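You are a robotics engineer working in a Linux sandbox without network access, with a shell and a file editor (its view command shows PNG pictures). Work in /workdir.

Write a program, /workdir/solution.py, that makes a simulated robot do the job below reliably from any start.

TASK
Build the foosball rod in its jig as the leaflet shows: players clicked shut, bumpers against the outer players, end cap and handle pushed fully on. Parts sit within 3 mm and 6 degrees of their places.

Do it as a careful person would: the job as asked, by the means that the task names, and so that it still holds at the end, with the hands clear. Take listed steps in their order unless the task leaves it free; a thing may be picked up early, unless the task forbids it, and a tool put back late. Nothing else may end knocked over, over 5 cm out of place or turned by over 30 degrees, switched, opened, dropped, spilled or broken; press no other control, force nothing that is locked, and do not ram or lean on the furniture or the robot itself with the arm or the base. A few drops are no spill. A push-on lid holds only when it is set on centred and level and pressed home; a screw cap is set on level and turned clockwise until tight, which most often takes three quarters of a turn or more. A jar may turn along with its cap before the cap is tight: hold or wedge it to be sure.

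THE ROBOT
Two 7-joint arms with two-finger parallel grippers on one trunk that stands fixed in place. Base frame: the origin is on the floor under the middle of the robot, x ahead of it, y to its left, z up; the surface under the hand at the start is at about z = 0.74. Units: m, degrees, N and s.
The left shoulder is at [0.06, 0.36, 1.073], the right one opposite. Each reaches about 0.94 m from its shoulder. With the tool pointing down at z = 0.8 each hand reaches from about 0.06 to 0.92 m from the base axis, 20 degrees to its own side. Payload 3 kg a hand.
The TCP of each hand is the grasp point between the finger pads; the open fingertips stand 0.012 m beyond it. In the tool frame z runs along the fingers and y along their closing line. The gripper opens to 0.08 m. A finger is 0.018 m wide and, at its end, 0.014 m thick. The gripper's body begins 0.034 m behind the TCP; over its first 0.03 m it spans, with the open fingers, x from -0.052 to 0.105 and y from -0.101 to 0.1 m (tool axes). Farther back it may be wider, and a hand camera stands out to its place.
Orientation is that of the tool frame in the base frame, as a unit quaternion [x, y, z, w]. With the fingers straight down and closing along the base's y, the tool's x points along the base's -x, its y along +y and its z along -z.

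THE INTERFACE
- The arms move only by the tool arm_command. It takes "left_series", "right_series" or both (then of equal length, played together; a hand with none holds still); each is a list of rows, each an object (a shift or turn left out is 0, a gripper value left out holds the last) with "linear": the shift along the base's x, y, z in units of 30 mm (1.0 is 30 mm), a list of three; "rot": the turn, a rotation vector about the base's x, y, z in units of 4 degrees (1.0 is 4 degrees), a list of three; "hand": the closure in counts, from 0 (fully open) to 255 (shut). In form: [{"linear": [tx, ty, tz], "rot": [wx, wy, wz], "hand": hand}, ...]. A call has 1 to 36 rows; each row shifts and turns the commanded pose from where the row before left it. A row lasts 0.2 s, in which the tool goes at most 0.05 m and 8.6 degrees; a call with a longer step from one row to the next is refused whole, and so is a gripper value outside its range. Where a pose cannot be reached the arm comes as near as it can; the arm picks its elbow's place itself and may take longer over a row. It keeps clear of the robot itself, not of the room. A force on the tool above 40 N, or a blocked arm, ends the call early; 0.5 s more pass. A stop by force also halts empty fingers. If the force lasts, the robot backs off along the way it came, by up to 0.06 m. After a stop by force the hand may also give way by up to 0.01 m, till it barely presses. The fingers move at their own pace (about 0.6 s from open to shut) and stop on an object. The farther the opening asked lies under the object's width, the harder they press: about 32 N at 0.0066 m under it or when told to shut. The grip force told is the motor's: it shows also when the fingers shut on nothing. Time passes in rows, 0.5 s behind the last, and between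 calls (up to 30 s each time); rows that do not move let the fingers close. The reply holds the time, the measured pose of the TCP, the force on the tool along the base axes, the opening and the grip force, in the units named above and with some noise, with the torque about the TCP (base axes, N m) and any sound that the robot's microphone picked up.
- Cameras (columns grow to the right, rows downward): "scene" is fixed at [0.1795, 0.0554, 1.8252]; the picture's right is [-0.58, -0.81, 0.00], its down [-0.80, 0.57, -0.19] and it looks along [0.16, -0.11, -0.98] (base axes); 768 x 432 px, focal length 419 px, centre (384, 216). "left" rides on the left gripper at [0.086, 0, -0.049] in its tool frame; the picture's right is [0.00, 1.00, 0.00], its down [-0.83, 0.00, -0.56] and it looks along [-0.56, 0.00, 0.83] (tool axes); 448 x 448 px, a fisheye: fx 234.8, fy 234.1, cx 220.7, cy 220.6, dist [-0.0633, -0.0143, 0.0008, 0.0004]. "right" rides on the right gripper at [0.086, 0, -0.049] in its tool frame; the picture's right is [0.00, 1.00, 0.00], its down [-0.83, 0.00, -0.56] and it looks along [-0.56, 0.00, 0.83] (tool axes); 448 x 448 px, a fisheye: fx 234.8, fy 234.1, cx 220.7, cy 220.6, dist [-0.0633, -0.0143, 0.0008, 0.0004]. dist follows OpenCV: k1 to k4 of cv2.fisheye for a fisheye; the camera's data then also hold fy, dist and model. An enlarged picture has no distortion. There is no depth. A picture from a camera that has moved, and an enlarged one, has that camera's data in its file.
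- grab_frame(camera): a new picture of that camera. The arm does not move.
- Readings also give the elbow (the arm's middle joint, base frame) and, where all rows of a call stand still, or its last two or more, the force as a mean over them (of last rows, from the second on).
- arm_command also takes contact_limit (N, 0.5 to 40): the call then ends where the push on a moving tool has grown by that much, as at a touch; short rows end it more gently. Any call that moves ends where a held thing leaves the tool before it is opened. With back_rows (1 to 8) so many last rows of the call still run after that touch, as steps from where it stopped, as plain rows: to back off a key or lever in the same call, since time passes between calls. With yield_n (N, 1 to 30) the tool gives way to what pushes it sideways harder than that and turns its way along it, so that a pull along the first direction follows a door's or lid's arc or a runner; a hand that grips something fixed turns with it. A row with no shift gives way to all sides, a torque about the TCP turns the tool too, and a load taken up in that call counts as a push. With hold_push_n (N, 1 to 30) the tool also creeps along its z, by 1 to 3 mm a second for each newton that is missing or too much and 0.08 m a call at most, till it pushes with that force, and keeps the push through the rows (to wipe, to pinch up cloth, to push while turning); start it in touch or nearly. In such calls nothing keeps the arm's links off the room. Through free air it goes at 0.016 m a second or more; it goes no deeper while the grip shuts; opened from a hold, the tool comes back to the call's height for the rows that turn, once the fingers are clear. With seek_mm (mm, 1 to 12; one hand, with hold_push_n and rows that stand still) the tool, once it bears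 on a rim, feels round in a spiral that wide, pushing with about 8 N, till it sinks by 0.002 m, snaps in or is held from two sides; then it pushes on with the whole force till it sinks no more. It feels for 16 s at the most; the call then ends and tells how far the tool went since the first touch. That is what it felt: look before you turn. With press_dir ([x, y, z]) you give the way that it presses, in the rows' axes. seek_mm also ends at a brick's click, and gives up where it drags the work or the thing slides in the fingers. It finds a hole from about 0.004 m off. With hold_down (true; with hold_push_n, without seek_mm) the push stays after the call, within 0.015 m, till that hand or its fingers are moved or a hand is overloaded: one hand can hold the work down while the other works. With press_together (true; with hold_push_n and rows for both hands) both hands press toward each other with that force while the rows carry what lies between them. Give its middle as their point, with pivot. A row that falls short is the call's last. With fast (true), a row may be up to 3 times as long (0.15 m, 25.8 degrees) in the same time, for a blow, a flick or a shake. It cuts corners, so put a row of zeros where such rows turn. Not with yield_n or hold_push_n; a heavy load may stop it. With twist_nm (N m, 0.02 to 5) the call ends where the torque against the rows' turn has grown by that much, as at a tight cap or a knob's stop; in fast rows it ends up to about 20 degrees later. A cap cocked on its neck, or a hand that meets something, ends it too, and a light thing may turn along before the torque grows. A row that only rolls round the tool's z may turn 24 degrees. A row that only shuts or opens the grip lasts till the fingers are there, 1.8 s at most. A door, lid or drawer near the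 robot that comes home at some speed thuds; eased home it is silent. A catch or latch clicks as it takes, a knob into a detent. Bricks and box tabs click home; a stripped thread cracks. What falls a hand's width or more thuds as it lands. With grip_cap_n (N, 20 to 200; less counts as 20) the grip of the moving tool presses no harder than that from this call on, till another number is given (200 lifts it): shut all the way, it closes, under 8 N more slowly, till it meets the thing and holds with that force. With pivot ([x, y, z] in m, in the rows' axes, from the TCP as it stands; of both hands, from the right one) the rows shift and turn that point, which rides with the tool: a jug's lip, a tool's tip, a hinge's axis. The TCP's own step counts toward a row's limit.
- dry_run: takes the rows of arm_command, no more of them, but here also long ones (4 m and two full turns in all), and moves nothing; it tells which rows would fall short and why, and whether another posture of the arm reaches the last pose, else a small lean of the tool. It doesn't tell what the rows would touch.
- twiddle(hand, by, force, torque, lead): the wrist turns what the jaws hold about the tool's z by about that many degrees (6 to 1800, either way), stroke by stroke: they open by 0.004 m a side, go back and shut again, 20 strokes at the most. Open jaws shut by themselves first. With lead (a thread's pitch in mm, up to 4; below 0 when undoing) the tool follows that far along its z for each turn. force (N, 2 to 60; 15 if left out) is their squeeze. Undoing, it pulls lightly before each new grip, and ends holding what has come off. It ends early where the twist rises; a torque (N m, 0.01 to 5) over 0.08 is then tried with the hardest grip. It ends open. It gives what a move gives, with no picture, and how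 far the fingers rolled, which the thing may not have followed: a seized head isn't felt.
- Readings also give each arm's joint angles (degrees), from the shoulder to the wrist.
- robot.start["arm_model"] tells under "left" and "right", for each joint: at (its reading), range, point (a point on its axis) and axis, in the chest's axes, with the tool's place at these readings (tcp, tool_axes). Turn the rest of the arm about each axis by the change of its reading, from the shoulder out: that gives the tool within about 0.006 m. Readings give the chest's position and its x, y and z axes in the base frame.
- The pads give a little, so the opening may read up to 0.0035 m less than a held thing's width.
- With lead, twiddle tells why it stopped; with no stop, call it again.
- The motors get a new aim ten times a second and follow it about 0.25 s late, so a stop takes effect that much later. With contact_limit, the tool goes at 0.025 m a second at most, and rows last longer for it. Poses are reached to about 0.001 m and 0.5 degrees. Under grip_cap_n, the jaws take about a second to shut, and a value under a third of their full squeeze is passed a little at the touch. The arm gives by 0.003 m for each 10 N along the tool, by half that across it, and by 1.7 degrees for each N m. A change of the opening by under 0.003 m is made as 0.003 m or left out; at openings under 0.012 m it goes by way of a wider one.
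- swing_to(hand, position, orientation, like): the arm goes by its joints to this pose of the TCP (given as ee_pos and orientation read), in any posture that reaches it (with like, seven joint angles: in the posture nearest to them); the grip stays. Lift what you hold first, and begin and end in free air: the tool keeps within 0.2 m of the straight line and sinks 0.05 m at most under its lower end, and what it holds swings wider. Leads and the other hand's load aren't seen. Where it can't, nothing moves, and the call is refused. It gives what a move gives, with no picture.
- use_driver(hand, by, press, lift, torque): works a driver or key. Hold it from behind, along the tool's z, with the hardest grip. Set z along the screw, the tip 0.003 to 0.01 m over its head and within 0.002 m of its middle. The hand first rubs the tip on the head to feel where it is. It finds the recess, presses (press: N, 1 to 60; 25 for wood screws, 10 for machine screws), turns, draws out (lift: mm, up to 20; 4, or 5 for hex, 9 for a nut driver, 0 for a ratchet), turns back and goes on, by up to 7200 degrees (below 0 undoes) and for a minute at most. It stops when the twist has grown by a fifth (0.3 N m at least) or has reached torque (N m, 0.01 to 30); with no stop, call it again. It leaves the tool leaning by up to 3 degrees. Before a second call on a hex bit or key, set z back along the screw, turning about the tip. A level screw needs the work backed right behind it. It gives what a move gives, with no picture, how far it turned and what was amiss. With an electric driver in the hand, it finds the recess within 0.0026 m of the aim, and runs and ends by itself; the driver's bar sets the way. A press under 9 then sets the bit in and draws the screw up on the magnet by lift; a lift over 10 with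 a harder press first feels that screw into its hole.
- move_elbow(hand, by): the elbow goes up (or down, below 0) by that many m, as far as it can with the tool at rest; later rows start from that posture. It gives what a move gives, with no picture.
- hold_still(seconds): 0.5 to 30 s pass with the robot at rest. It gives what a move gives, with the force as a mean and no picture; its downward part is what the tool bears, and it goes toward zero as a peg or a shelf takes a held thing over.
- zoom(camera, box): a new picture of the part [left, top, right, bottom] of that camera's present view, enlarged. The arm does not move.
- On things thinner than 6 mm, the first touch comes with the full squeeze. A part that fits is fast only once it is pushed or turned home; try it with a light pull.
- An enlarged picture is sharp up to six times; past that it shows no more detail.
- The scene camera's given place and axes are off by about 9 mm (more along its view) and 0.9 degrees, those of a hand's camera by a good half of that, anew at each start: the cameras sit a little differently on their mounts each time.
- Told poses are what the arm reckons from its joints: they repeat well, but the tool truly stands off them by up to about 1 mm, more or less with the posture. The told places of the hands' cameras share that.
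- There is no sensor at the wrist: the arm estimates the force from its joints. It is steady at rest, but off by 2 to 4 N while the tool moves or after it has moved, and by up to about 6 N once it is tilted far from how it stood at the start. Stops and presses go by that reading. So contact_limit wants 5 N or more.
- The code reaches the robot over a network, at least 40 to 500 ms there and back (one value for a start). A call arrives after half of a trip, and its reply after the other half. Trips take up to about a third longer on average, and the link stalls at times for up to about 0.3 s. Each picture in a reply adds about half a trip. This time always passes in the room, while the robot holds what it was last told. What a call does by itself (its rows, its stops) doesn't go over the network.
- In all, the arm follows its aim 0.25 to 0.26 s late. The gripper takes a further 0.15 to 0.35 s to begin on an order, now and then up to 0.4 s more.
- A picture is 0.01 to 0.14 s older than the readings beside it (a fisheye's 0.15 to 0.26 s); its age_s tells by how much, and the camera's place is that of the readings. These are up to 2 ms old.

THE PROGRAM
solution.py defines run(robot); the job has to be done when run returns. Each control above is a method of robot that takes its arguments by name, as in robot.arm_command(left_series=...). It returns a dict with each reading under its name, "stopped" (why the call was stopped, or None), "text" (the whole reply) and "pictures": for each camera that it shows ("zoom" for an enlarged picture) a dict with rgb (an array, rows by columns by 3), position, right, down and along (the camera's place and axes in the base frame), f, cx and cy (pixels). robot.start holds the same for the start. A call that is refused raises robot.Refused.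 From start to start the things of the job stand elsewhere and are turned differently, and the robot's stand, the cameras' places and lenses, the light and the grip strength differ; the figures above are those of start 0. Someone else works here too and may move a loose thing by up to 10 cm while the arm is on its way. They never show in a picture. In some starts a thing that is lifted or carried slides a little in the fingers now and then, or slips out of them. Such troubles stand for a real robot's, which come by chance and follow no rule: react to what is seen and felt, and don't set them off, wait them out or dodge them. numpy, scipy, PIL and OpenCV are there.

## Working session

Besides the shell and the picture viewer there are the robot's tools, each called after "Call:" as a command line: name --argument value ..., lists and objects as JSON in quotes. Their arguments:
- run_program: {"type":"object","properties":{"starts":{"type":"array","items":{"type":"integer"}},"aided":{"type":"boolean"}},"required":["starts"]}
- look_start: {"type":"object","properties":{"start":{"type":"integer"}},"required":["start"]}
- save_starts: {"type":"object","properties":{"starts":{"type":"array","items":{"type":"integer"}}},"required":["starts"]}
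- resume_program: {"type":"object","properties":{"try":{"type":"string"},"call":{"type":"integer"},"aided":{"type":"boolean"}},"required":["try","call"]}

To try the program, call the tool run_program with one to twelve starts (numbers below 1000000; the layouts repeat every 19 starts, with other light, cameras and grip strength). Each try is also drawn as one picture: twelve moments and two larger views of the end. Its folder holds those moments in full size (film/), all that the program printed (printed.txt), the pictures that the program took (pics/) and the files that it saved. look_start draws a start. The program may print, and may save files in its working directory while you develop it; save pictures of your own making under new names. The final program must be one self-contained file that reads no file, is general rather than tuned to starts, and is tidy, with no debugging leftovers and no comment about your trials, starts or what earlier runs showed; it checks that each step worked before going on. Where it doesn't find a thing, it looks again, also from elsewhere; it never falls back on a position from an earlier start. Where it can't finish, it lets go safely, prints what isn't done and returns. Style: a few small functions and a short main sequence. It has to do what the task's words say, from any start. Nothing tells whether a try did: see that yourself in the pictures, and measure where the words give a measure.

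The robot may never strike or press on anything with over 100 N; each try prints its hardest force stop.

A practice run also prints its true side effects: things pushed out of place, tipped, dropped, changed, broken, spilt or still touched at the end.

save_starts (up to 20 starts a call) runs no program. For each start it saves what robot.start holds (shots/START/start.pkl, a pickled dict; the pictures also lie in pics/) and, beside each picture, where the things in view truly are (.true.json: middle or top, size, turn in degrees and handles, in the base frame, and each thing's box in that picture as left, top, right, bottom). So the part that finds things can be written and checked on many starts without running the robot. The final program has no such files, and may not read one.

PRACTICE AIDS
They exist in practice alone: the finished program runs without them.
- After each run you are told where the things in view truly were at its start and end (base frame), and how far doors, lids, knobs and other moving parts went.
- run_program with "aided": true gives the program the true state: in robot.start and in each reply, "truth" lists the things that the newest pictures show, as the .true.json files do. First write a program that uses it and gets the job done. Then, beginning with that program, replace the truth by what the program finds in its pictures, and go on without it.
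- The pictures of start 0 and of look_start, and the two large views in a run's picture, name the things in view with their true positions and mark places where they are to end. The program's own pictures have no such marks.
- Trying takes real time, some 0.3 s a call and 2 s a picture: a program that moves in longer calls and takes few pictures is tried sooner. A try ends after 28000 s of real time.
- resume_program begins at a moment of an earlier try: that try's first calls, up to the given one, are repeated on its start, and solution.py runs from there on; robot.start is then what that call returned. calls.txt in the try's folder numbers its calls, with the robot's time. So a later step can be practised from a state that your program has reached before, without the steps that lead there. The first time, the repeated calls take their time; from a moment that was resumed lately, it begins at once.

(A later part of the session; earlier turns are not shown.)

Call:
run_program --starts '[0]' --aided true

```text
start 0: the program ran to its end; ended at 13 s after 74 calls; force stops 0; side effects: none; picture: runs/029_start0/film.png
truly, at the start (base frame, m): player back middle [0.372, 0.227, 0.748], turned -76.0 degrees; player back middle [0.554, 0.283, 0.748], turned 89.0 degrees; player back middle [0.402, 0.117, 0.748], turned 98.0 degrees; steel rod middle [0.625, -0.127, 0.768], turned 3.0 degrees; rubber bumper middle [0.523, 0.117, 0.757], turned 95.0 degrees; rubber bumper middle [0.526, -0.379, 0.757], turned 9.0 degrees; end cap middle [0.516, 0.203, 0.756], turned -85.0 degrees; striped player front middle [0.438, -0.432, 0.745], turned -66.0 degrees; striped player front middle [0.384, -0.354, 0.745], turned -79.0 degrees; striped player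 front middle [0.447, -0.56, 0.745], turned -161.0 degrees; rod handle middle [0.543, -0.48, 0.76], turned 100.0 degrees; short parts rest middle [0.52, 0.161, 0.744], turned -85.0 degrees; rod rest middle [0.625, -0.127, 0.754], turned -87.0 degrees; long parts rest middle [0.538, -0.448, 0.744], turned -81.0 degrees; lid middle [0.97, 0.39, 0.893], turned -80.0 degrees; leaflet middle [0.803, -0.09, 0.873], turned -97.0 degrees
truly, at the end (base frame, m): player back middle [0.372, 0.227, 0.748], turned -76.0 degrees; player back middle [0.554, 0.283, 0.748], turned 89.0 degrees; player back middle [0.402, 0.117, 0.748], turned 98.0 degrees; steel rod middle [0.625, -0.127, 0.768], turned 3.0 degrees; rubber bumper middle [0.523, 0.117, 0.757], turned 95.0 degrees; rubber bumper middle [0.526, -0.379, 0.757], turned 9.0 degrees; end cap middle [0.516, 0.203, 0.756], turned -85.0 degrees; striped player front middle [0.438, -0.432, 0.745], turned -66.0 degrees; striped player front middle [0.384, -0.354, 0.745], turned -79.0 degrees; striped player front middle [0.447, -0.56, 0.745], turned -161.0 degrees; rod handle middle [0.543, -0.48, 0.76], turned 100.0 degrees; long parts rest middle [0.538, -0.448, 0.744], turned -81.0 degrees; short parts rest middle [0.52, 0.161, 0.744], turned -85.0 degrees
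('in', -120, -130, "left hand would fall short: row 1, 2, 3, 4, 5, 6, 7, 8, 9, 10, 11, 12, 13, 14, 15, 16, 17, 18, 19, 20, 21, 22, 23, 24, 25, 26, 27, 28, 29, 30, 31, 32, 33, 34, 35, 36 (row 1: the arm would meet the robot's body; short by 0.261 m and 85.0 degrees; no clear posture reaches the last pose from here)") ('in', -80, -60, "left hand would fall short: row 4, 5, 6, 7, 8, 9, 10, 11, 12, 13, 14, 15, 16, 17, 18, 19, 20, 21, 22, 23, 24, 25, 26, 27, 28, 29, 30, 31, 32, 33, 34, 35, 36 (row 4: the arm would meet the robot's body; short by 0.005 m and 0.0 degrees; no clear posture reaches the last pose from here)") ('across', 0.46, 45, 'left hand would fall short: row 26, 27, 28, 29, 30, 31, 32, 33, 34, 35 (row 26: the arm is stretched; short by 0.014 m and 0.0 degrees; no clear posture reaches the last pose from here)')
```

```bash
cd /workdir && ls -la . dev runs | head -120 && wc -l dev/*.py
```

```text
.:
total 108
drwxr-xr-x  7 agent agent  4096 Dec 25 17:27 .
drwxr-xr-x 22 root  root   4096 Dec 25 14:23 ..
-rwxr-xr-x  1 agent agent   187 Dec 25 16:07 build.sh
drwxr-xr-x  3 agent agent  4096 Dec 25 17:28 dev
-rwxr-xr-x  1 agent agent   219 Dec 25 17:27 lg.sh
drwxr-xr-x  2 agent agent  4096 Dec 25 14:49 pics
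drwxr-xr-x 66 agent agent  4096 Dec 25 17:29 runs
drwxr-xr-x 21 agent agent  4096 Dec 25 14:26 shots
-rw-r--r--  1 agent agent 62484 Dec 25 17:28 solution.py
drwxr-xr-x  3 agent agent  4096 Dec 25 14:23 start0
-rw-r--r--  1 agent agent   973 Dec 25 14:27 tab.py

dev:
total 236
drwxr-xr-x 3 agent agent  4096 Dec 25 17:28 .
drwxr-xr-x 7 agent agent  4096 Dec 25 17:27 ..
-rw-r--r-- 1 agent agent  7053 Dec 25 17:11 arm.py
-rw-r--r-- 1 agent agent  2564 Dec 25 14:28 base0.py
-rw-r--r-- 1 agent agent 11914 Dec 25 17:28 bench.py
-rw-r--r-- 1 agent agent   974 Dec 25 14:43 cal0.pkl
-rw-r--r-- 1 agent agent   537 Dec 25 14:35 cal0.py
-rw-r--r-- 1 agent agent  1065 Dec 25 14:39 col.py
-rw-r--r-- 1 agent agent   565 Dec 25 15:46 data.py
-rw-r--r-- 1 agent agent  1436 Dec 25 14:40 dbg.py
-rw-r--r-- 1 agent agent  1879 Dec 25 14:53 exp1.py
-rw-r--r-- 1 agent agent   769 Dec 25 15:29 exp10.py
-rw-r--r-- 1 agent agent  1444 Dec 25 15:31 exp11.py
-rw-r--r-- 1 agent agent  1105 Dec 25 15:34 exp12.py
-rw-r--r-- 1 agent agent  2161 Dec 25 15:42 exp13.py
-rw-r--r-- 1 agent agent  2463 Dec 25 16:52 exp14.py
-rw-r--r-- 1 agent agent  1137 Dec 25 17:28 exp15.py
-rw-r--r-- 1 agent agent   773 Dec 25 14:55 exp2.py
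-rw-r--r-- 1 agent agent  2250 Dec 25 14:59 exp3.py
-rw-r--r-- 1 agent agent  1417 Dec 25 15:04 exp4.py
-rw-r--r-- 1 agent agent  5266 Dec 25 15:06 exp5.py
-rw-r--r-- 1 agent agent  2114 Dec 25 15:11 exp6.py
-rw-r--r-- 1 agent agent  2840 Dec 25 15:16 exp7.py
-rw-r--r-- 1 agent agent  1352 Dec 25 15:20 exp8.py
-rw-r--r-- 1 agent agent  1364 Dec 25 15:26 exp9.py
-rw-r--r-- 1 agent agent  1471 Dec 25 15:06 expbase.py
-rw-r--r-- 1 agent agent   987 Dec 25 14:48 hand.py
-rw-r--r-- 1 agent agent  5127 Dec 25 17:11 hook.py
-rw-r--r-- 1 agent agent  2742 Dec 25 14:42 jigfit.py
-rw-r--r-- 1 agent agent  3200 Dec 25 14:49 jigs.pkl
-rw-r--r-- 1 agent agent 24195 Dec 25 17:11 job.py
-rw-r--r-- 1 agent agent  1692 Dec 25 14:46 lay.py
-rw-r--r-- 1 agent agent   920 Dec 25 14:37 meas.py
-rw-r--r-- 1 agent agent   963 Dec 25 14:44 meas2.py
-rw-r--r-- 1 agent agent   736 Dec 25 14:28 mont.py
-rw-r--r-- 1 agent agent  1328 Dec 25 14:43 off.py
drwxr-xr-x 2 agent agent  4096 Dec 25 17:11 old
-rw-r--r-- 1 agent agent  3229 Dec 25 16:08 plan.py
-rw-r--r-- 1 agent agent  2264 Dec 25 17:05 rep.py
-rw-r--r-- 1 agent agent   714 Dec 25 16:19 shot.py
-rw-r--r-- 1 agent agent  1464 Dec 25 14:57 t1.py
-rw-r--r-- 1 agent agent  1877 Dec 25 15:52 t2.py
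-rw-r--r-- 1 agent agent  1297 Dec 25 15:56 t3.py
-rw-r--r-- 1 agent agent  1940 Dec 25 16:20 t4.py
-rw-r--r-- 1 agent agent 18185 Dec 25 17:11 vis.py

runs:
total 264
drwxr-xr-x 66 agent agent 4096 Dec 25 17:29 .
drwxr-xr-x  7 agent agent 4096 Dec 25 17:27 ..
drwxr-xr-x  4 agent agent 4096 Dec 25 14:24 001_start0
drwxr-xr-x  4 agent agent 4096 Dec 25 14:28 003_start0
drwxr-xr-x  4 agent agent 4096 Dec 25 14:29 004_start0
drwxr-xr-x  4 agent agent 4096 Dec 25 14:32 005_start0
drwxr-xr-x  4 agent agent 4096 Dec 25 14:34 006_start0
drwxr-xr-x  4 agent agent 4096 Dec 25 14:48 007_start0
drwxr-xr-x  4 agent agent 4096 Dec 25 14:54 008_start0
drwxr-xr-x  4 agent agent 4096 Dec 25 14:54 008_start11
drwxr-xr-x  4 agent agent 4096 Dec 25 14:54 008_start14
drwxr-xr-x  4 agent agent 4096 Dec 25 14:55 009_start18
drwxr-xr-x  4 agent agent 4096 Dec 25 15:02 010_start0
drwxr-xr-x  4 agent agent 4096 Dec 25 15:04 011_start0
drwxr-xr-x  4 agent agent 4096 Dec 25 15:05 012_start0
drwxr-xr-x  4 agent agent 4096 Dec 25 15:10 013_start0
drwxr-xr-x  4 agent agent 4096 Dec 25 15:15 014_start0
drwxr-xr-x  4 agent agent 4096 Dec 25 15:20 015_start0
drwxr-xr-x  4 agent agent 4096 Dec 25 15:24 016_start0
drwxr-xr-x  4 agent agent 4096 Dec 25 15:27 017_start0
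drwxr-xr-x  4 agent agent 4096 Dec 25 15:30 018_start0
drwxr-xr-x  4 agent agent 4096 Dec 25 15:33 019_start0
drwxr-xr-x  4 agent agent 4096 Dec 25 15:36 020_start0
drwxr-xr-x  4 agent agent 4096 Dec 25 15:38 021_start0
drwxr-xr-x  4 agent agent 4096 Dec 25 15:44 022_start19
drwxr-xr-x  4 agent agent 4096 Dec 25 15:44 022_start20
drwxr-xr-x  4 agent agent 4096 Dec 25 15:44 022_start21
drwxr-xr-x  4 agent agent 4096 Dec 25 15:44 022_start22
drwxr-xr-x  4 agent agent 4096 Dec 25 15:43 022_start23
drwxr-xr-x  4 agent agent 4096 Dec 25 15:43 022_start24
drwxr-xr-x  4 agent agent 4096 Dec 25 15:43 022_start25
drwxr-xr-x  4 agent agent 4096 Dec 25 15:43 022_start26
drwxr-xr-x  4 agent agent 4096 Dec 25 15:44 022_start27
drwxr-xr-x  4 agent agent 4096 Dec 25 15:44 022_start28
drwxr-xr-x  4 agent agent 4096 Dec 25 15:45 023_start29
drwxr-xr-x  4 agent agent 4096 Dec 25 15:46 023_start30
drwxr-xr-x  4 agent agent 4096 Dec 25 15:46 023_start31
drwxr-xr-x  4 agent agent 4096 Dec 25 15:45 023_start32
drwxr-xr-x  4 agent agent 4096 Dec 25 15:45 023_start33
drwxr-xr-x  4 agent agent 4096 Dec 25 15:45 023_start34
drwxr-xr-x  4 agent agent 4096 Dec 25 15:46 023_start35
drwxr-xr-x  4 agent agent 4096 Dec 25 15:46 023_start36
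drwxr-xr-x  4 agent agent 4096 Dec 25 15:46 023_start37
drwxr-xr-x  4 agent agent 4096 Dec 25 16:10 024_start0
drwxr-xr-x  4 agent agent 4096 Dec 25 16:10 024_start11
drwxr-xr-x  4 agent agent 4096 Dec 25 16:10 024_start18
drwxr-xr-x  4 agent agent 4096 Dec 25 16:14 025_start0
drwxr-xr-x  4 agent agent 4096 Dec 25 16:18 025_start11
drwxr-xr-x  4 agent agent 4096 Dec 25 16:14 025_start18
drwxr-xr-x  4 agent agent 4096 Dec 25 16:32 026_start0
drwxr-xr-x  4 agent agent 4096 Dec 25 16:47 026_start11
drwxr-xr-x  4 agent agent 4096 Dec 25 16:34 026_start14
drwxr-xr-x  4 agent agent 4096 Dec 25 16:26 026_start18
drwxr-xr-x  4 agent agent 4096 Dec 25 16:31 026_start5
drwxr-xr-x  4 agent agent 4096 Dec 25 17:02 027_start0
   157 dev/arm.py
    44 dev/base0.py
   235 dev/bench.py
     8 dev/cal0.py
    17 dev/col.py
    13 dev/data.py
    25 dev/dbg.py
    44 dev/exp1.py
    19 dev/exp10.py
    24 dev/exp11.py
    21 dev/exp12.py
    46 dev/exp13.py
    39 dev/exp14.py
    23 dev/exp15.py
    19 dev/exp2.py
    35 dev/exp3.py
    23 dev/exp4.py
    88 dev/exp5.py
    36 dev/exp6.py
    41 dev/exp7.py
    22 dev/exp8.py
    24 dev/exp9.py
    23 dev/expbase.py
    14 dev/hand.py
    95 dev/hook.py
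    51 dev/jigfit.py
   500 dev/job.py
    32 dev/lay.py
    15 dev/meas.py
    17 dev/meas2.py
    18 dev/mont.py
    26 dev/off.py
    52 dev/plan.py
    36 dev/rep.py
    12 dev/shot.py
    32 dev/t1.py
    31 dev/t2.py
    18 dev/t3.py
    24 dev/t4.py
   335 dev/vis.py
  2334 total
```

```bash
cd /workdir && cat dev/arm.py dev/job.py
```

```text
class Mishap(Exception):
    """Something did not go as planned; the step can be tried again."""


class Unfinished(Exception):
    """A step could not be done."""


def numbers(frame):
    """Place and yaw, pitch and roll of a frame."""
    return np.concatenate([frame[:3, 3], Rotation.from_matrix(frame[:3, :3]).as_euler("ZYX", degrees=True)])


def lifted(frame, by):
    return pose(z=by) @ frame


def at_height(frame, height):
    return lifted(frame, height - frame[2, 3])


def gap(one, other):
    """Distance (mm) and angle (degrees) between two frames."""
    between = inv(one) @ other
    return np.linalg.norm(between[:3, 3]) / MM, np.degrees(Rotation.from_matrix(between[:3, :3]).magnitude())


def gaze(point, distance, yaw=0.0, pitch=0.0):
    """The hand's frame that puts a point on the camera's axis."""
    return pose(*point, yaw, pitch) @ pose(0.086 - 0.56 * distance, 0, 0.83 * distance - 0.049)


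FINGER = Shape("finger", ("pad", slab([(-9, 7.25), (9, 7.25)], -12, 12) + [0, 7.25, 0]),
               ("arm", np.array([(x, y, z) for x in (-9, 9) for y, z in ((6, 12), (15, 12), (27, 26), (27, 40), (12, 40))])))


class Link:
    """Calls the robot, and keeps its newest readings and the count of the clicks heard."""

    def __init__(self, robot):
        self.robot, self.reading, self.clicks = robot, dict(robot.start), 0

    def call(self, control, **arguments):
        try:
            reply = getattr(self.robot, control)(**arguments)
        except self.robot.Refused as refusal:
            raise Mishap(f"the robot refused {control}: {refusal}") from refusal
        self.reading.update(reply)
        self.clicks += any("heard" in line and "snap" in line for line in reply["text"].splitlines())
        return reply

    def play(self, paths, touch=None):
        """Lead one or both hands through lists of frames. Tells whether a touch of that force (N) held them back."""
        for first in range(0, max(map(len, paths.values())), 36):
            series = {arm.side + "_series": arm.rows(path[first:first + 36]) for arm, path in paths.items()}
            stopped = self.call("arm_command", **series, **({"contact_limit": touch} if touch else {}))["stopped"]
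            miss = max(arm.arrive(path[first:first + 36][-1], stopped, touch) for arm, path in paths.items())
            if any(arm.load and not arm.holds() for arm in paths):
                raise Mishap("the part has left the fingers")
            if touch and ("force" in stopped if stopped else miss > 3):
                return True
            if stopped or miss > 8:
                raise Mishap(stopped or "the arm fell short")
        return False

    def grip(self, arms, width):
        self.call("arm_command", **{arm.side + "_series": [{"hand": 255 * (1 - width / 0.08)}] for arm in arms})


class Arm:
    """An arm. Its frame lies at the TCP, with z up the hand and the camera behind it on the -x side."""

    def __init__(self, link, side):
        self.link, self.side, self.sign = link, side, 1 if side == "left" else -1
        self.shoulder = np.add(link.reading["chest position"], [0.06, 0.36 * self.sign, 0])
        self.aim = self.frame
        self.mount = np.eye(4)  # correction of the camera's place on the hand
        self.jig = None  # the jig's frame as this arm reckons it
        self.load = self.held = None  # the thing in the fingers, and its frame in the hand's

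    def read(self, name):
        return np.array(self.link.reading[f"{self.side}_{name}"])

    @property
    def frame(self):
        turn = Rotation.from_quat(self.read("orientation")).as_rotvec()
        return nudge([*self.read("ee_pos"), *turn]) @ pose(pitch=180)

    def holds(self):
        return self.read("gripper_width") > 7 * MM and self.read("grip_force") > 5

    def twist(self, frame):
        """How far the wrist is turned from the middle of its range."""
        x, y, _ = frame[:3, 3] - self.shoulder
        return (np.degrees(np.arctan2(frame[1, 0], frame[0, 0]) - np.arctan2(y, x)) + 45 * self.sign + 180) % 360 - 180

    def stretch(self, frame):
        return np.linalg.norm(apply(frame, [0, 0, 0.207]) - self.shoulder)

    def reaches(self, frame):
        own_side = self.sign * (frame - self.jig)[1, 3] > -0.21
        return own_side and 0.27 < self.stretch(frame) < 0.785 and abs(self.twist(frame)) < 158

    def steps(self, start, end, step):
        """Frames along the way between two frames, turning the way that the wrist can."""
        first, last = numbers(start), numbers(end)
        turn = self.twist(end) - self.twist(start)
        last[3] = first[3] + turn + (last[3] - first[3] - turn + 180) % 360 - 180
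        count = int(max(np.linalg.norm((last - first)[:3]) / step, np.linalg.norm((last - first)[3:]) / 8)) + 1
        return [pose(*(first + (last - first) * k / count)) for k in range(1, count + 1)]

    def rows(self, frames):
        return [{"linear": ((b[:3, 3] - a[:3, 3]) / 0.03).tolist(),
                 "rot": (Rotation.from_matrix(b[:3, :3] @ a[:3, :3].T).as_rotvec(degrees=True) / 4).tolist()}
                for a, b in zip([self.aim, *frames], frames)]

    def arrive(self, target, stopped, pressing):
        """Reckon where the arm now aims, and tell its miss. It lands with a little scatter, so small misses count in part."""
        miss = inv(target) @ self.frame
        share = 1 if stopped else 0 if pressing else 0.4 if gap(target, self.frame)[0] < 1.2 else 1
        self.aim = target @ nudge(share * np.append(miss[:3, 3], Rotation.from_matrix(miss[:3, :3]).as_rotvec()))
        return max(gap(target, self.frame))

    def move(self, *targets, step=0.04, touch=None):
        path = [f for start, end in zip([self.aim, *targets], targets) for f in self.steps(start, end, step)]
        return self.link.play({self: path}, touch)

    def feel(self, target, force):
        """Move slowly until the hand touches something with that force. Tells whether it did."""
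        return self.move(target, step=2 * MM, touch=force)

    def settle(self, target):
        """Go to a frame and correct what the arm falls short of it."""
        for _ in range(4):
            self.move(target, step=0.01)
            if max(gap(self.frame, target)) < 0.6:
                break

    def grip(self, width):
        self.link.grip([self], width)

    def grasp(self, target, width):
        """Come down to a frame and shut the fingers on something of that width (mm)."""
        self.settle(lifted(target, 18 * MM))
        if self.move(target, step=4 * MM, touch=8):
            raise Mishap("the fingers met something on their way down")
        self.grip(0)
        if abs(self.read("gripper_width") / MM - width + 1) > 3.5:
            raise Mishap("the fingers did not shut on the part")

    def look(self):
        view = View(self.link.call("grab_frame", camera=self.side)["pictures"][self.side], self.mount)
        for turn in (0, 180):
            view.hide(FINGER, self.frame @ pose(yaw=turn) @ pose(y=self.read("gripper_width") / 2), 3)
        return view


TRAVEL = TABLE + 85 * MM
AXIS = pose(z=FLOOR + HALF)
NESTS = [pose(0, k * PITCH, FLOOR) for k in (-1, 0, 1)]
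SEATS = {BUMPER: 156 * MM, CAP: 336 * MM, HANDLE: 337 * MM}  # middles, from the middle of the rod
CALIBRATION = ((0.13, 0.2, -150, 15), (0.1, 0.24, -85, 0), (0.0, 0.22, -50, 10),  # y, distance, yaw, pitch
               (-0.02, 0.19, 0, -5), (0.07, 0.27, 0, 20), (0.14, 0.19, 35, 5))
SURVEY = (0.2, 0.25, 0.38, 0, -3), (0.02, 0.16, 0.34, 0, 17), (0.03, 0.45, 0.34, 0, 17)  # x, y, distance, yaw, pitch
SEARCH = [(x, y, 0.27, yaw, 5) for yaw in (0, -60) for y in (0.4, 0.25, 0.52, 0.05) for x in (-0.08, 0.13)]
Plan = namedtuple("Plan", "thing pick spot")


def seat(shape, sign, short=0.0):
    """Where a round part sits on the left (1) or right (-1) half of the rod, in the jig's frame."""
    return AXIS @ pose(0, sign * (SEATS[shape] + short), 0, -90 * sign)


class Crew:
    """The two arms at the bench: how they get around, look, and handle loose parts."""

    def __init__(self, robot):
        self.link, self.bench = Link(robot), None
        self.arms = self.left, self.right = Arm(self.link, "left"), Arm(self.link, "right")
        self.jig = pose(0.42, 0, TABLE)
        self.setbacks = 0  # mishaps in the present step

    def other(self, arm):
        return self.right if arm is self.left else self.left

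    def travel(self, arm, target):
        """Go over everything to a place above the target, keeping in front of the leaflet."""
        start, end = (at_height(frame, max(frame[2, 3], TRAVEL)) for frame in (arm.aim, target))
        bends = [pose(min(0, self.jig[0, 3] + 0.05 - frame[0, 3])) @ frame for frame in (start, end)]
        arm.move(start, *bends, end)

    def park(self, arm):
        spot = pose(0.42, np.clip(self.jig[1, 3] + 0.52 * arm.sign, -0.62, 0.62), 0.98)
        if gap(arm.frame, spot)[0] > 10:
            self.travel(arm, spot)

    def view(self, arm, frame):
        self.park(self.other(arm))
        self.travel(arm, frame)
        if arm.read("gripper_width") < 0.07:
            arm.grip(0.08)
        return arm.look()

    def find_jig(self, arm):
        for y in np.roll((-0.05, 0.15, 0.05), self.setbacks):
            view = self.view(arm, gaze((0.52, y * arm.sign, TABLE), 0.38, 0, 5))
            frame = search(JIG, [view], pose(0.42, 0, TABLE), 18 * MM, range(-21, 22, 3), 5 * MM)[0][1]
            frame, share, _ = refine(JIG, frame, [view], (20, 20, 0, 0, 0, 3), reaches=(10, 6, 4, 2, 1.5))
            if share > 0.3:
                return frame
        raise Mishap("the jig was not seen")

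    def calibrate(self, arm):
        """Find the jig and the camera's true place on the hand together, from views all round."""
        arm.mount = np.eye(4)
        self.jig = arm.jig = self.left.jig if arm is self.right else self.find_jig(arm)
        frames = [gaze(apply(self.jig, [-0.01, y * arm.sign, 0.025]), distance, yaw * arm.sign, pitch)
                  for y, distance, yaw, pitch in CALIBRATION]
        views = [self.view(arm, frame) for frame in frames if arm.stretch(frame) < 0.785]
        for reaches in ((12, 9, 6, 4, 3), (3, 2, 1.2, 0.8)):
            arm.jig, share, mount = refine(JIG, arm.jig, views, (20, 20, 0, 0, 0, 3), (5, 5, 5, 0.6, 0.6, 0.6), reaches)
            arm.mount = arm.mount @ mount
            for view in views:
                view.frame = view.frame @ mount
        if share < 0.55 - 0.03 * self.setbacks:
            raise Mishap("the views of the jig disagree")
        self.jig = arm.jig

    def lookout(self, arm, x, y, distance, yaw, pitch):
        return gaze(apply(self.jig, [x, y * arm.sign, 0]), distance, yaw * arm.sign, pitch)

    def survey(self):
        aside = pose(0, 0.02 * (self.setbacks % 3), -0.02 * (self.setbacks % 2))
        views = [self.view(arm, aside @ self.lookout(arm, *place)) for arm in self.arms[::-1] for place in SURVEY]
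        self.bench = Bench(self.jig)
        self.bench.find_fixtures(views)
        self.bench.observe(views)

    def parts(self, shape):
        """The loose parts of a kind. Looks all round while one is missing, and a little for missing parts of other kinds."""
        relief, views = Relief(self.bench.others(), 10), []
        lookouts = [(arm, self.lookout(arm, *place)) for place in SEARCH for arm in self.arms]
        for arm, frame in sorted(lookouts, key=lambda lookout: gap(lookout[1], self.bench.lost_at)[0]):
            missing = self.bench.missing()
            if not missing or (shape not in missing and len(views) >= 3):
                break
            if arm.reaches(frame) and relief.clears(lifted(frame, -0.02), underside(0, 80)):
                views.append(self.view(arm, frame))
                self.bench.observe(views[-1:])
        if not self.bench.parts(shape):
            raise Unfinished(f"no {shape.name} is to be seen")
        return self.bench.parts(shape)

    def take(self, thing, pick):
        """Pick a part up, making sure on the way down that it still lies as planned."""
        (arm, grip, _), shape = pick, thing.shape
        self.park(self.other(arm))
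        self.travel(arm, thing.frame @ grip.frame)
        arm.grip(grip.opening * MM)
        self.bench.observe([arm.look()])
        room = Room(self.bench.others(thing), 2)
        slide = room.slide(thing, arm, grip)
        if thing not in self.bench.loose or thing.shape is not shape or slide is None or not room.admits(arm, thing.frame, grip):
            raise Mishap(f"the {shape.name} does not lie as expected")
        arm.move(at_height(thing.frame @ grip.frame, TRAVEL), lifted(thing.frame @ grip.frame, 25 * MM))
        view = arm.look()
        view.hide(ROD, self.bench.rod.frame)
        thing.frame, share, _ = refine(shape, thing.frame, [view], (3, 3, 0, 0, 0, 4))
        if share < 0.3 or thing.shows(view, view.maps) < 0.25:
            self.bench.lose(thing)
            raise Mishap(f"the {shape.name} is no longer under the hand")
        arm.grasp(thing.frame @ grip.frame, grip.width)
        self.bench.loose.remove(thing)
        arm.load, arm.held, thing.frame = thing, inv(grip.frame), pose(*slide) @ thing.frame
        free = lifted(thing.frame @ grip.frame, 2.5 * MM)
        arm.move(lifted(arm.aim, 2.5 * MM), free, step=6 * MM)
        arm.move(at_height(free, TRAVEL))

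    def let_go(self, arm):
        """Open the fingers gently, and lift the hand."""
        if arm.load:
            arm.load.frame = arm.frame @ arm.held
        arm.load, width = None, arm.read("gripper_width")
        arm.grip(min(0.08, width + 5 * MM))
        arm.grip(min(0.08, width + 12 * MM))
        arm.move(at_height(arm.aim, max(arm.aim[2, 3], TRAVEL)))

    def lay_down(self, arm, spot):
        target = spot @ inv(arm.held)
        self.travel(arm, target)
        arm.move(lifted(target, 22 * MM))
        arm.feel(lifted(target, -1 * MM), 6)
        self.bench.loose.append(arm.load)
        self.let_go(arm)
        self.bench.observe([arm.look()])

    def finished_build(self):
        """What will stand on the jig while the round parts are fetched."""
        return [Thing(ROD, self.jig @ AXIS), *(Thing(FRONT, self.jig @ nest @ pose(z=HALF)) for nest in NESTS),
                *(Thing(BUMPER, self.jig @ seat(BUMPER, sign)) for sign in (1, -1))]

    def in_lane(self, thing):
        """Whether a part stands up into the way of the rod, or of what is slid onto it."""
        x, _, z = apply(inv(self.jig), thing.points).T
        return ((abs(x) < 45 * MM) & (z > 29.5 * MM)).any()

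    def free_spot(self, thing, pick, builders, margin):
        """A frame near a part where the picking arm can lay it down and one of the builders can take it for building."""
        future = [] if thing.shape is BACK else self.finished_build()
        room, apron = Room(self.bench.others(thing) + future, 6), footprint(thing.shape, margin, 1)
        places = apply(self.jig, np.insert(grid((-0.16, -0.56), (0.2, 0.57), 0.02), 2, -thing.shape.low[2], axis=1))
< truncated lines 314-332 >
... thing in product(((6, 22), (4, 12), (2, 5)), things):
            arms = sorted(self.arms, key=lambda arm: arm.stretch(thing.frame))
            for pick in islice(Room(self.bench.others(thing), leeway).picks(thing, arms, False), 6):
                if (spot := self.free_spot(thing, pick, builders, margin)) is not None:
                    yield Plan(thing, pick, spot)

    def follow(self, plans, skip):
        """Carry out one of the plans, the first after some skipped ones. Returns it, or None if there is none."""
        plan = next(islice(cycle(plans), skip, None), None)
        if plan:
            self.take(plan.thing, plan.pick)
            if plan.spot is not None:
                self.lay_down(plan.pick.arm, plan.spot)
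        return plan

    def fetch(self, shape, goal, builders):
        """Pick up a part of a kind so that it can be built in at the goal. Returns the arm that holds it."""
        builders = [arm for arm in builders if arm.reaches(goal @ grips(shape, True)[0].frame)] or builders
        for skip in (self.setbacks // 2, 0, 0):
            things = sorted(self.parts(shape), key=lambda thing: gap(thing.frame, goal)[0])
            plan = self.follow(chain(self.direct_plans(things, goal, builders), self.relay_plans(things, builders)), skip)
            if plan is None:
                for thing in things:
                    self.bench.lose(thing)
                break
            if plan.spot is None:
                return plan.pick.arm
        raise Mishap(f"there is no way to take a {shape.name}")

    def look_at_load(self, arm):
        """Take a picture, and measure in it how the part sits in the fingers."""
        view, shape = arm.look(), arm.load.shape
        fits = [refine(shape, arm.frame @ arm.held @ pose(x * MM), [view], (3, 1, 2, 1, 3, 1)) for x in (0, -6, 6)]
        frame, share, _ = max(fits, key=lambda fit: fit[1] + 0.05 * (fit is fits[0]))
        if share < 0.3:
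            raise Mishap(f"the {shape.name} is not seen in the fingers")
        arm.held = inv(arm.frame) @ frame
        view.hide(shape, frame)
        return view

    def jig_in(self, arm, view):
        """The jig's frame as one picture shows it."""
        for thing in (*self.bench.built, self.bench.rod):
            view.hide(thing.shape, thing.frame)
        return refine(JIG, arm.jig, [view], (2, 2, 1, 0, 0, 0.3), reaches=(3, 2, 1.2, 0.8))[0]

    def recover(self):
        """Put what is held back where it came from, and lift both hands clear."""
        for arm in self.arms:
            if arm.load and not arm.holds():
                self.bench.lost_at, arm.load = arm.frame, None
            if not arm.load:
                self.let_go(arm)
        for arm in self.arms:
            if arm.load and arm.load.shape is not ROD:
                self.park(self.other(arm))
                self.lay_down(arm, arm.load.frame)

    def attempt(self, what, step, *arguments):
        """Do a step, and do it again after a mishap. Tells whether it got done."""
        for self.setbacks in range(12):
            try:
                if self.setbacks:
                    self.recover()
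                step(self, *arguments)
                return True
            except Mishap as mishap:
                print(f"{what}: {mishap}")
            except Unfinished as reason:
                print(f"{what}: {reason}")
                break
        return False

    def retire(self):
        self.recover()
        for arm in self.arms:
            self.park(arm)


def set_player(crew, shape, place):
    """Fetch a player half and set it down at a place on the jig. Returns the arm and the part."""
    arm = crew.fetch(shape, crew.jig @ place, crew.arms)
    for _ in range(4):
        crew.travel(arm, arm.jig @ place @ inv(arm.held))
        arm.move(lifted(arm.jig @ place @ inv(arm.held), 17 * MM))
        target = crew.jig_in(arm, crew.look_at_load(arm)) @ place @ inv(arm.held)
        arm.settle(lifted(target, 8 * MM))
        arm.feel(lifted(target, -3 * MM), 7)
        if (arm.frame - target)[2, 3] < 2.5 * MM:
            crew.bench.loose.append(arm.load)
            crew.let_go(arm)
            return arm, crew.bench.loose[-1]
    raise Mishap(f"the {shape.name} does not go into its place")


def confirm(crew, arm, thing, place):
    """Look whether a player half sits at its place on the jig, and count it as built in."""
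    arm.move(lifted(arm.jig @ place @ grips(thing.shape, True)[0].frame, 35 * MM))
    view = arm.look()
    frame, share, _ = refine(thing.shape, arm.jig @ place, [view], (2, 2, 2, 2, 2, 3))
    view.hide(thing.shape, frame)
    distance, angle = gap(frame, crew.jig_in(arm, view) @ place)
    if share < 0.3 or distance > 3 or angle > 4:
        raise Mishap(f"the {thing.shape.name} does not sit in its place")
    build_in(crew, thing, place)


def build_in(crew, thing, place):
    crew.bench.loose.remove(thing)
    crew.bench.built.append(Thing(thing.shape, crew.jig @ place))


def lay_back(crew, nest):
    confirm(crew, *set_player(crew, BACK, nest), nest)


def click_front(crew, nest):
    """Set a front on a back, and press it with the shut fingers until it clicks."""
    place, clicks = nest @ pose(z=HALF), crew.link.clicks
    arm, thing = set_player(crew, FRONT, place)
    arm.grip(0)
    for x in (-3, 8, -12):
        top = arm.jig @ place @ pose(x * MM, 0, HALF + 12 * MM)
        arm.move(lifted(top, 10 * MM))
        arm.feel(lifted(top, -12 * MM), 30)
        arm.move(lifted(top, 20 * MM))
        if crew.link.clicks > clicks:
            return build_in(crew, thing, place)
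    raise Mishap("the front has not clicked shut")


def clear_lane(crew):
    """Move aside the parts that the rod would hit or shut in once it lies in the jig."""
    def builders(thing):
        return crew.arms if thing.shape is FRONT else [crew.left if (thing.frame - crew.jig)[1, 3] > 0 else crew.right]

    def in_the_way(thing):
        room = Room(crew.bench.others(thing, crew.bench.rod) + crew.finished_build(), 5)
        return crew.in_lane(thing) or all(pick.slide.any() for pick in room.picks(thing, builders(thing), True))

    for shape in (HANDLE, CAP, BUMPER, FRONT):
        for _ in range(COUNTS[shape] + 1):
            plans = (plan for thing in filter(in_the_way, crew.parts(shape)) for plan in crew.relay_plans([thing], builders(thing)))
            if not crew.follow(plans, crew.setbacks // 2):
                break
    if any(map(crew.in_lane, crew.bench.loose)):
        raise Mishap("a part still lies in the rod's way")


def rod_hold(crew, arm):
    """The hand's frame, in the rod's, for carrying the rod from where it lies to the jig."""
    room = Room(crew.bench.others(crew.bench.rod), 6)
    for lean, along in product((0, 10, 18), (280, 260, 300, 320, 185, 168)):
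        grip = Grip(pose(0, arm.sign * along * MM, 0, pitch=-lean) @ pose(z=3.5 * MM, yaw=-90 * arm.sign), 12, 34)
        if all(room.admits(arm, frame, grip) for frame in (crew.bench.rod.frame, arm.jig @ AXIS)):
            return grip.frame
    raise Mishap("there is no room for a hand at the rod")


def carry_rod(crew, *frames, step=0.012, touch=None):
    """Lead the rod through frames with both hands."""
    frames = [crew.bench.rod.frame, *frames]
    way = [frame for start, end in zip(frames, frames[1:]) for frame in crew.left.steps(start, end, step)]
    touched = crew.link.play({arm: [frame @ inv(arm.held) for frame in way] for arm in crew.arms}, touch)
    crew.bench.rod.frame = lifted(frames[-1], np.mean([(arm.frame @ arm.held - frames[-1])[2, 3] for arm in crew.arms]))
    return touched


def grip_rod(crew):
    rod = crew.bench.rod
    holds = {arm: rod_hold(crew, arm) for arm in crew.arms}
    for arm, hold in holds.items():
        crew.travel(arm, rod.frame @ hold)
        arm.grip(0.034)
        arm.move(lifted(rod.frame @ hold, 40 * MM))
    views = [arm.look() for arm in crew.arms]
    rod.frame, share, _ = refine(ROD, rod.frame, views, (3, 8, 0, 0, 0, 0.5), reaches=(8, 5, 3, 2, 1.2, 0.8))
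    if share < 0.3:
        raise Mishap("the rod does not lie as expected")
    for arm, hold in holds.items():
        arm.grasp(rod.frame @ hold, 12)
    for arm, hold in holds.items():
        arm.load, arm.held = rod, inv(hold)


def lay_rod(crew):
    if not crew.left.load:
        grip_rod(crew)
    rod, bed = crew.bench.rod, crew.jig @ AXIS
    carry_rod(crew, *(at_height(frame, TABLE + 66 * MM) for frame in (rod.frame, bed)))
    for shift in (0, 1.5, -1.5, 3, -3):
        carry_rod(crew, lifted(bed, 14 * MM))
        misses = []
        for arm in crew.arms:
            view = arm.look()
            seen = refine(ROD, arm.frame @ arm.held, [view], (1, 4, 0, 0, 0, 0.2))[0]
            misses.append((inv(crew.jig_in(arm, view)) @ seen @ inv(arm.held))[:2, 3] - inv(arm.held)[:2, 3])
        along = np.mean(misses, axis=0)[1] + shift * MM
        for arm, miss in zip(crew.arms, misses):
            arm.held = inv(arm.frame) @ rod.frame @ pose(miss[0], along)
        carry_rod(crew, lifted(bed, 9 * MM), step=3 * MM)
        carry_rod(crew, lifted(bed, -1 * MM), step=2 * MM, touch=8)
        if (rod.frame - bed)[2, 3] < 2 * MM:
            break
    else:
        raise Mishap("the rod does not sink into the backs")
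    for arm in crew.arms:
        arm.load = None
    crew.link.grip(crew.arms, 0.028)
    crew.link.play({arm: arm.steps(arm.aim, at_height(arm.aim, TRAVEL), 0.02) for arm in crew.arms})
    rod.frame = bed


def hold_rod(crew, arm):
    """Hold the rod in the jig on the arm's own side."""
    hold = pose(0, arm.sign * 215 * MM, 3.5 * MM, -90 * arm.sign)
    crew.travel(arm, arm.jig @ AXIS @ hold)
    arm.grip(0.034)
    arm.move(lifted(arm.jig @ AXIS @ hold, 25 * MM))
    arm.grasp(refine(ROD, arm.jig @ AXIS, [arm.look()], (2, 2, 0, 0, 0, 0.2))[0] @ hold, 12)


def thread(crew, arm, shape):
    """Bring the part in the arm's hand onto the rod's end. Returns the hand's frame that puts the part at its seat."""
    jig, way = arm.jig, (TIP + shape.high[0] - SEATS[shape]) / MM

    def hand(depth, x=0.0, z=0.0):
        return jig @ pose(x * MM, 0, z * MM) @ seat(shape, arm.sign, (way - depth) * MM) @ inv(arm.held)

    crew.travel(arm, hand(-25))
    hold_rod(crew, crew.other(arm))
    for x, z in ((0, 0), (0, 1.5), (0, -1.5), (1.5, 0), (-1.5, 0), (0, 3), (0, -3)):
        arm.settle(hand(-25))
        jig = refine(ROD, jig @ AXIS, [crew.look_at_load(arm)], (2, 2, 0, 0, 0, 0.2))[0] @ inv(AXIS)
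        arm.settle(hand(-5, x, z))
        arm.feel(hand(12, x, z), 10)
        if (inv(hand(0)) @ arm.frame)[0, 3] > 7 * MM:
            return hand(way, x, z)
    arm.move(hand(-25), step=0.01)
    raise Mishap(f"the {shape.name} does not go onto the rod")


def threaded(crew, shape, arm):
    """The part of this kind that the map has on the arm's half of the rod, or None."""
    return next((thing for thing in crew.bench.built if thing.shape is shape and (thing.frame - crew.jig)[1, 3] * arm.sign > 0), None)


def still_on(crew, arm, thing):
    """Look for a part along the arm's half of the rod, and bring the map up to date. Tells whether it is there."""
    view, shape = crew.view(arm, crew.lookout(arm, 0.02, 0.27, 0.27, 0, 5)), thing.shape
    places = [Thing(shape, arm.jig @ seat(shape, arm.sign, short)) for short in np.arange(0, TIP + shape.high[0] - SEATS[shape], 2 * MM)]
    best = max(places, key=lambda place: place.shows(view, view.maps))
    if best.shows(view, view.maps) > (0.75 if shape is BUMPER else 0.5):
        thing.frame = best.frame
        return True
    crew.bench.built.remove(thing)
    crew.bench.lost_at = thing.frame
    return False


def slide_on(crew, shape, arm):
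    """Slide a round part onto the arm's end of the rod while the other hand holds the rod, unless it is on already."""
    thing, goal = threaded(crew, shape, arm), crew.jig @ seat(shape, arm.sign)
    if thing and (not crew.setbacks or still_on(crew, arm, thing)):
        return
    crew.fetch(shape, goal, [arm])
    crew.bench.built.append(thing := Thing(shape, goal))
    home = thread(crew, arm, shape)
    for _ in range(4):
        arm.move(home @ pose(1 * MM), step=4 * MM, touch=10)
        if (inv(home) @ arm.frame)[0, 3] > -2.5 * MM:
            break
    thing.frame = arm.frame @ arm.held
    crew.let_go(arm)
    crew.let_go(crew.other(arm))


def press_home(crew, shapes, opening, force):
    """Push a part from each end towards the middle with the sides of the fingers, and feel that both stop at their seats."""
    homes = {}
    for arm, shape in zip(crew.arms, shapes):
        homes[arm] = home = arm.jig @ seat(shape, arm.sign) @ pose(shape.low[0] - 9 * MM, 0, 3.5 * MM)
        short = abs((threaded(crew, shape, arm).frame - crew.jig)[1, 3]) - SEATS[shape]
        start = home @ pose(-short - 15 * MM)
        crew.travel(arm, start)
        arm.grip(opening)
        arm.settle(lifted(start, 22 * MM))
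        if arm.move(start, step=4 * MM, touch=8):
            raise Mishap(f"the fingers met something behind the {shape.name}")
        arm.move(home @ pose(-4 * MM), step=3 * MM, touch=8)
    ways = {arm: np.linspace((inv(home) @ arm.aim)[0, 3], 0.38 * force * MM, 14) for arm, home in homes.items()}
    crew.link.play({arm: [home @ pose(x) for x in ways[arm]] for arm, home in homes.items()}, force + 4)
    depths = {arm: (inv(home) @ arm.frame)[0, 3] for arm, home in homes.items()}
    crew.link.play({arm: [home @ pose(depths[arm] + x * MM) for x in (3, 0, -3, -8, -12)] for arm, home in homes.items()})
    crew.link.play({arm: [lifted(arm.aim, z * MM) for z in (5, 20, 42)] for arm in crew.arms})
    if abs(np.mean(list(depths.values()))) > 1.6 * MM:
        raise Mishap("they do not stop at their seats")
    for arm, shape in zip(crew.arms, shapes):
        threaded(crew, shape, arm).frame = crew.jig @ seat(shape, arm.sign)


def fit_bumpers(crew):
    for arm in crew.arms:
        slide_on(crew, BUMPER, arm)
    press_home(crew, (BUMPER, BUMPER), 0.018, 12)


def fit_ends(crew):
    slide_on(crew, CAP, crew.left)
    slide_on(crew, HANDLE, crew.right)
    press_home(crew, (CAP, HANDLE), 0, 31)
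    if crew.link.clicks < 4 and crew.setbacks < 3:
        raise Mishap("the handle has not snapped on")


def run(robot):
    crew = Crew(robot)
    steps = [*(("finding the jig", Crew.calibrate, arm) for arm in crew.arms), ("finding the parts", Crew.survey),
             *(("player back", lay_back, nest) for nest in NESTS),
             ("making room for the rod", clear_lane), ("rod", lay_rod),
             *(("player front", click_front, nest) for nest in NESTS[::-1]),
             ("bumpers", fit_bumpers), ("end cap and handle", fit_ends), ("closing up the bumpers", fit_bumpers)]
    while steps and crew.attempt(*steps[0]):
        steps.pop(0)
    crew.attempt("clearing the hands", Crew.retire)
    print("Not done: " + ", ".join(step[0] for step in steps) if steps else "The foosball rod is built.")
```

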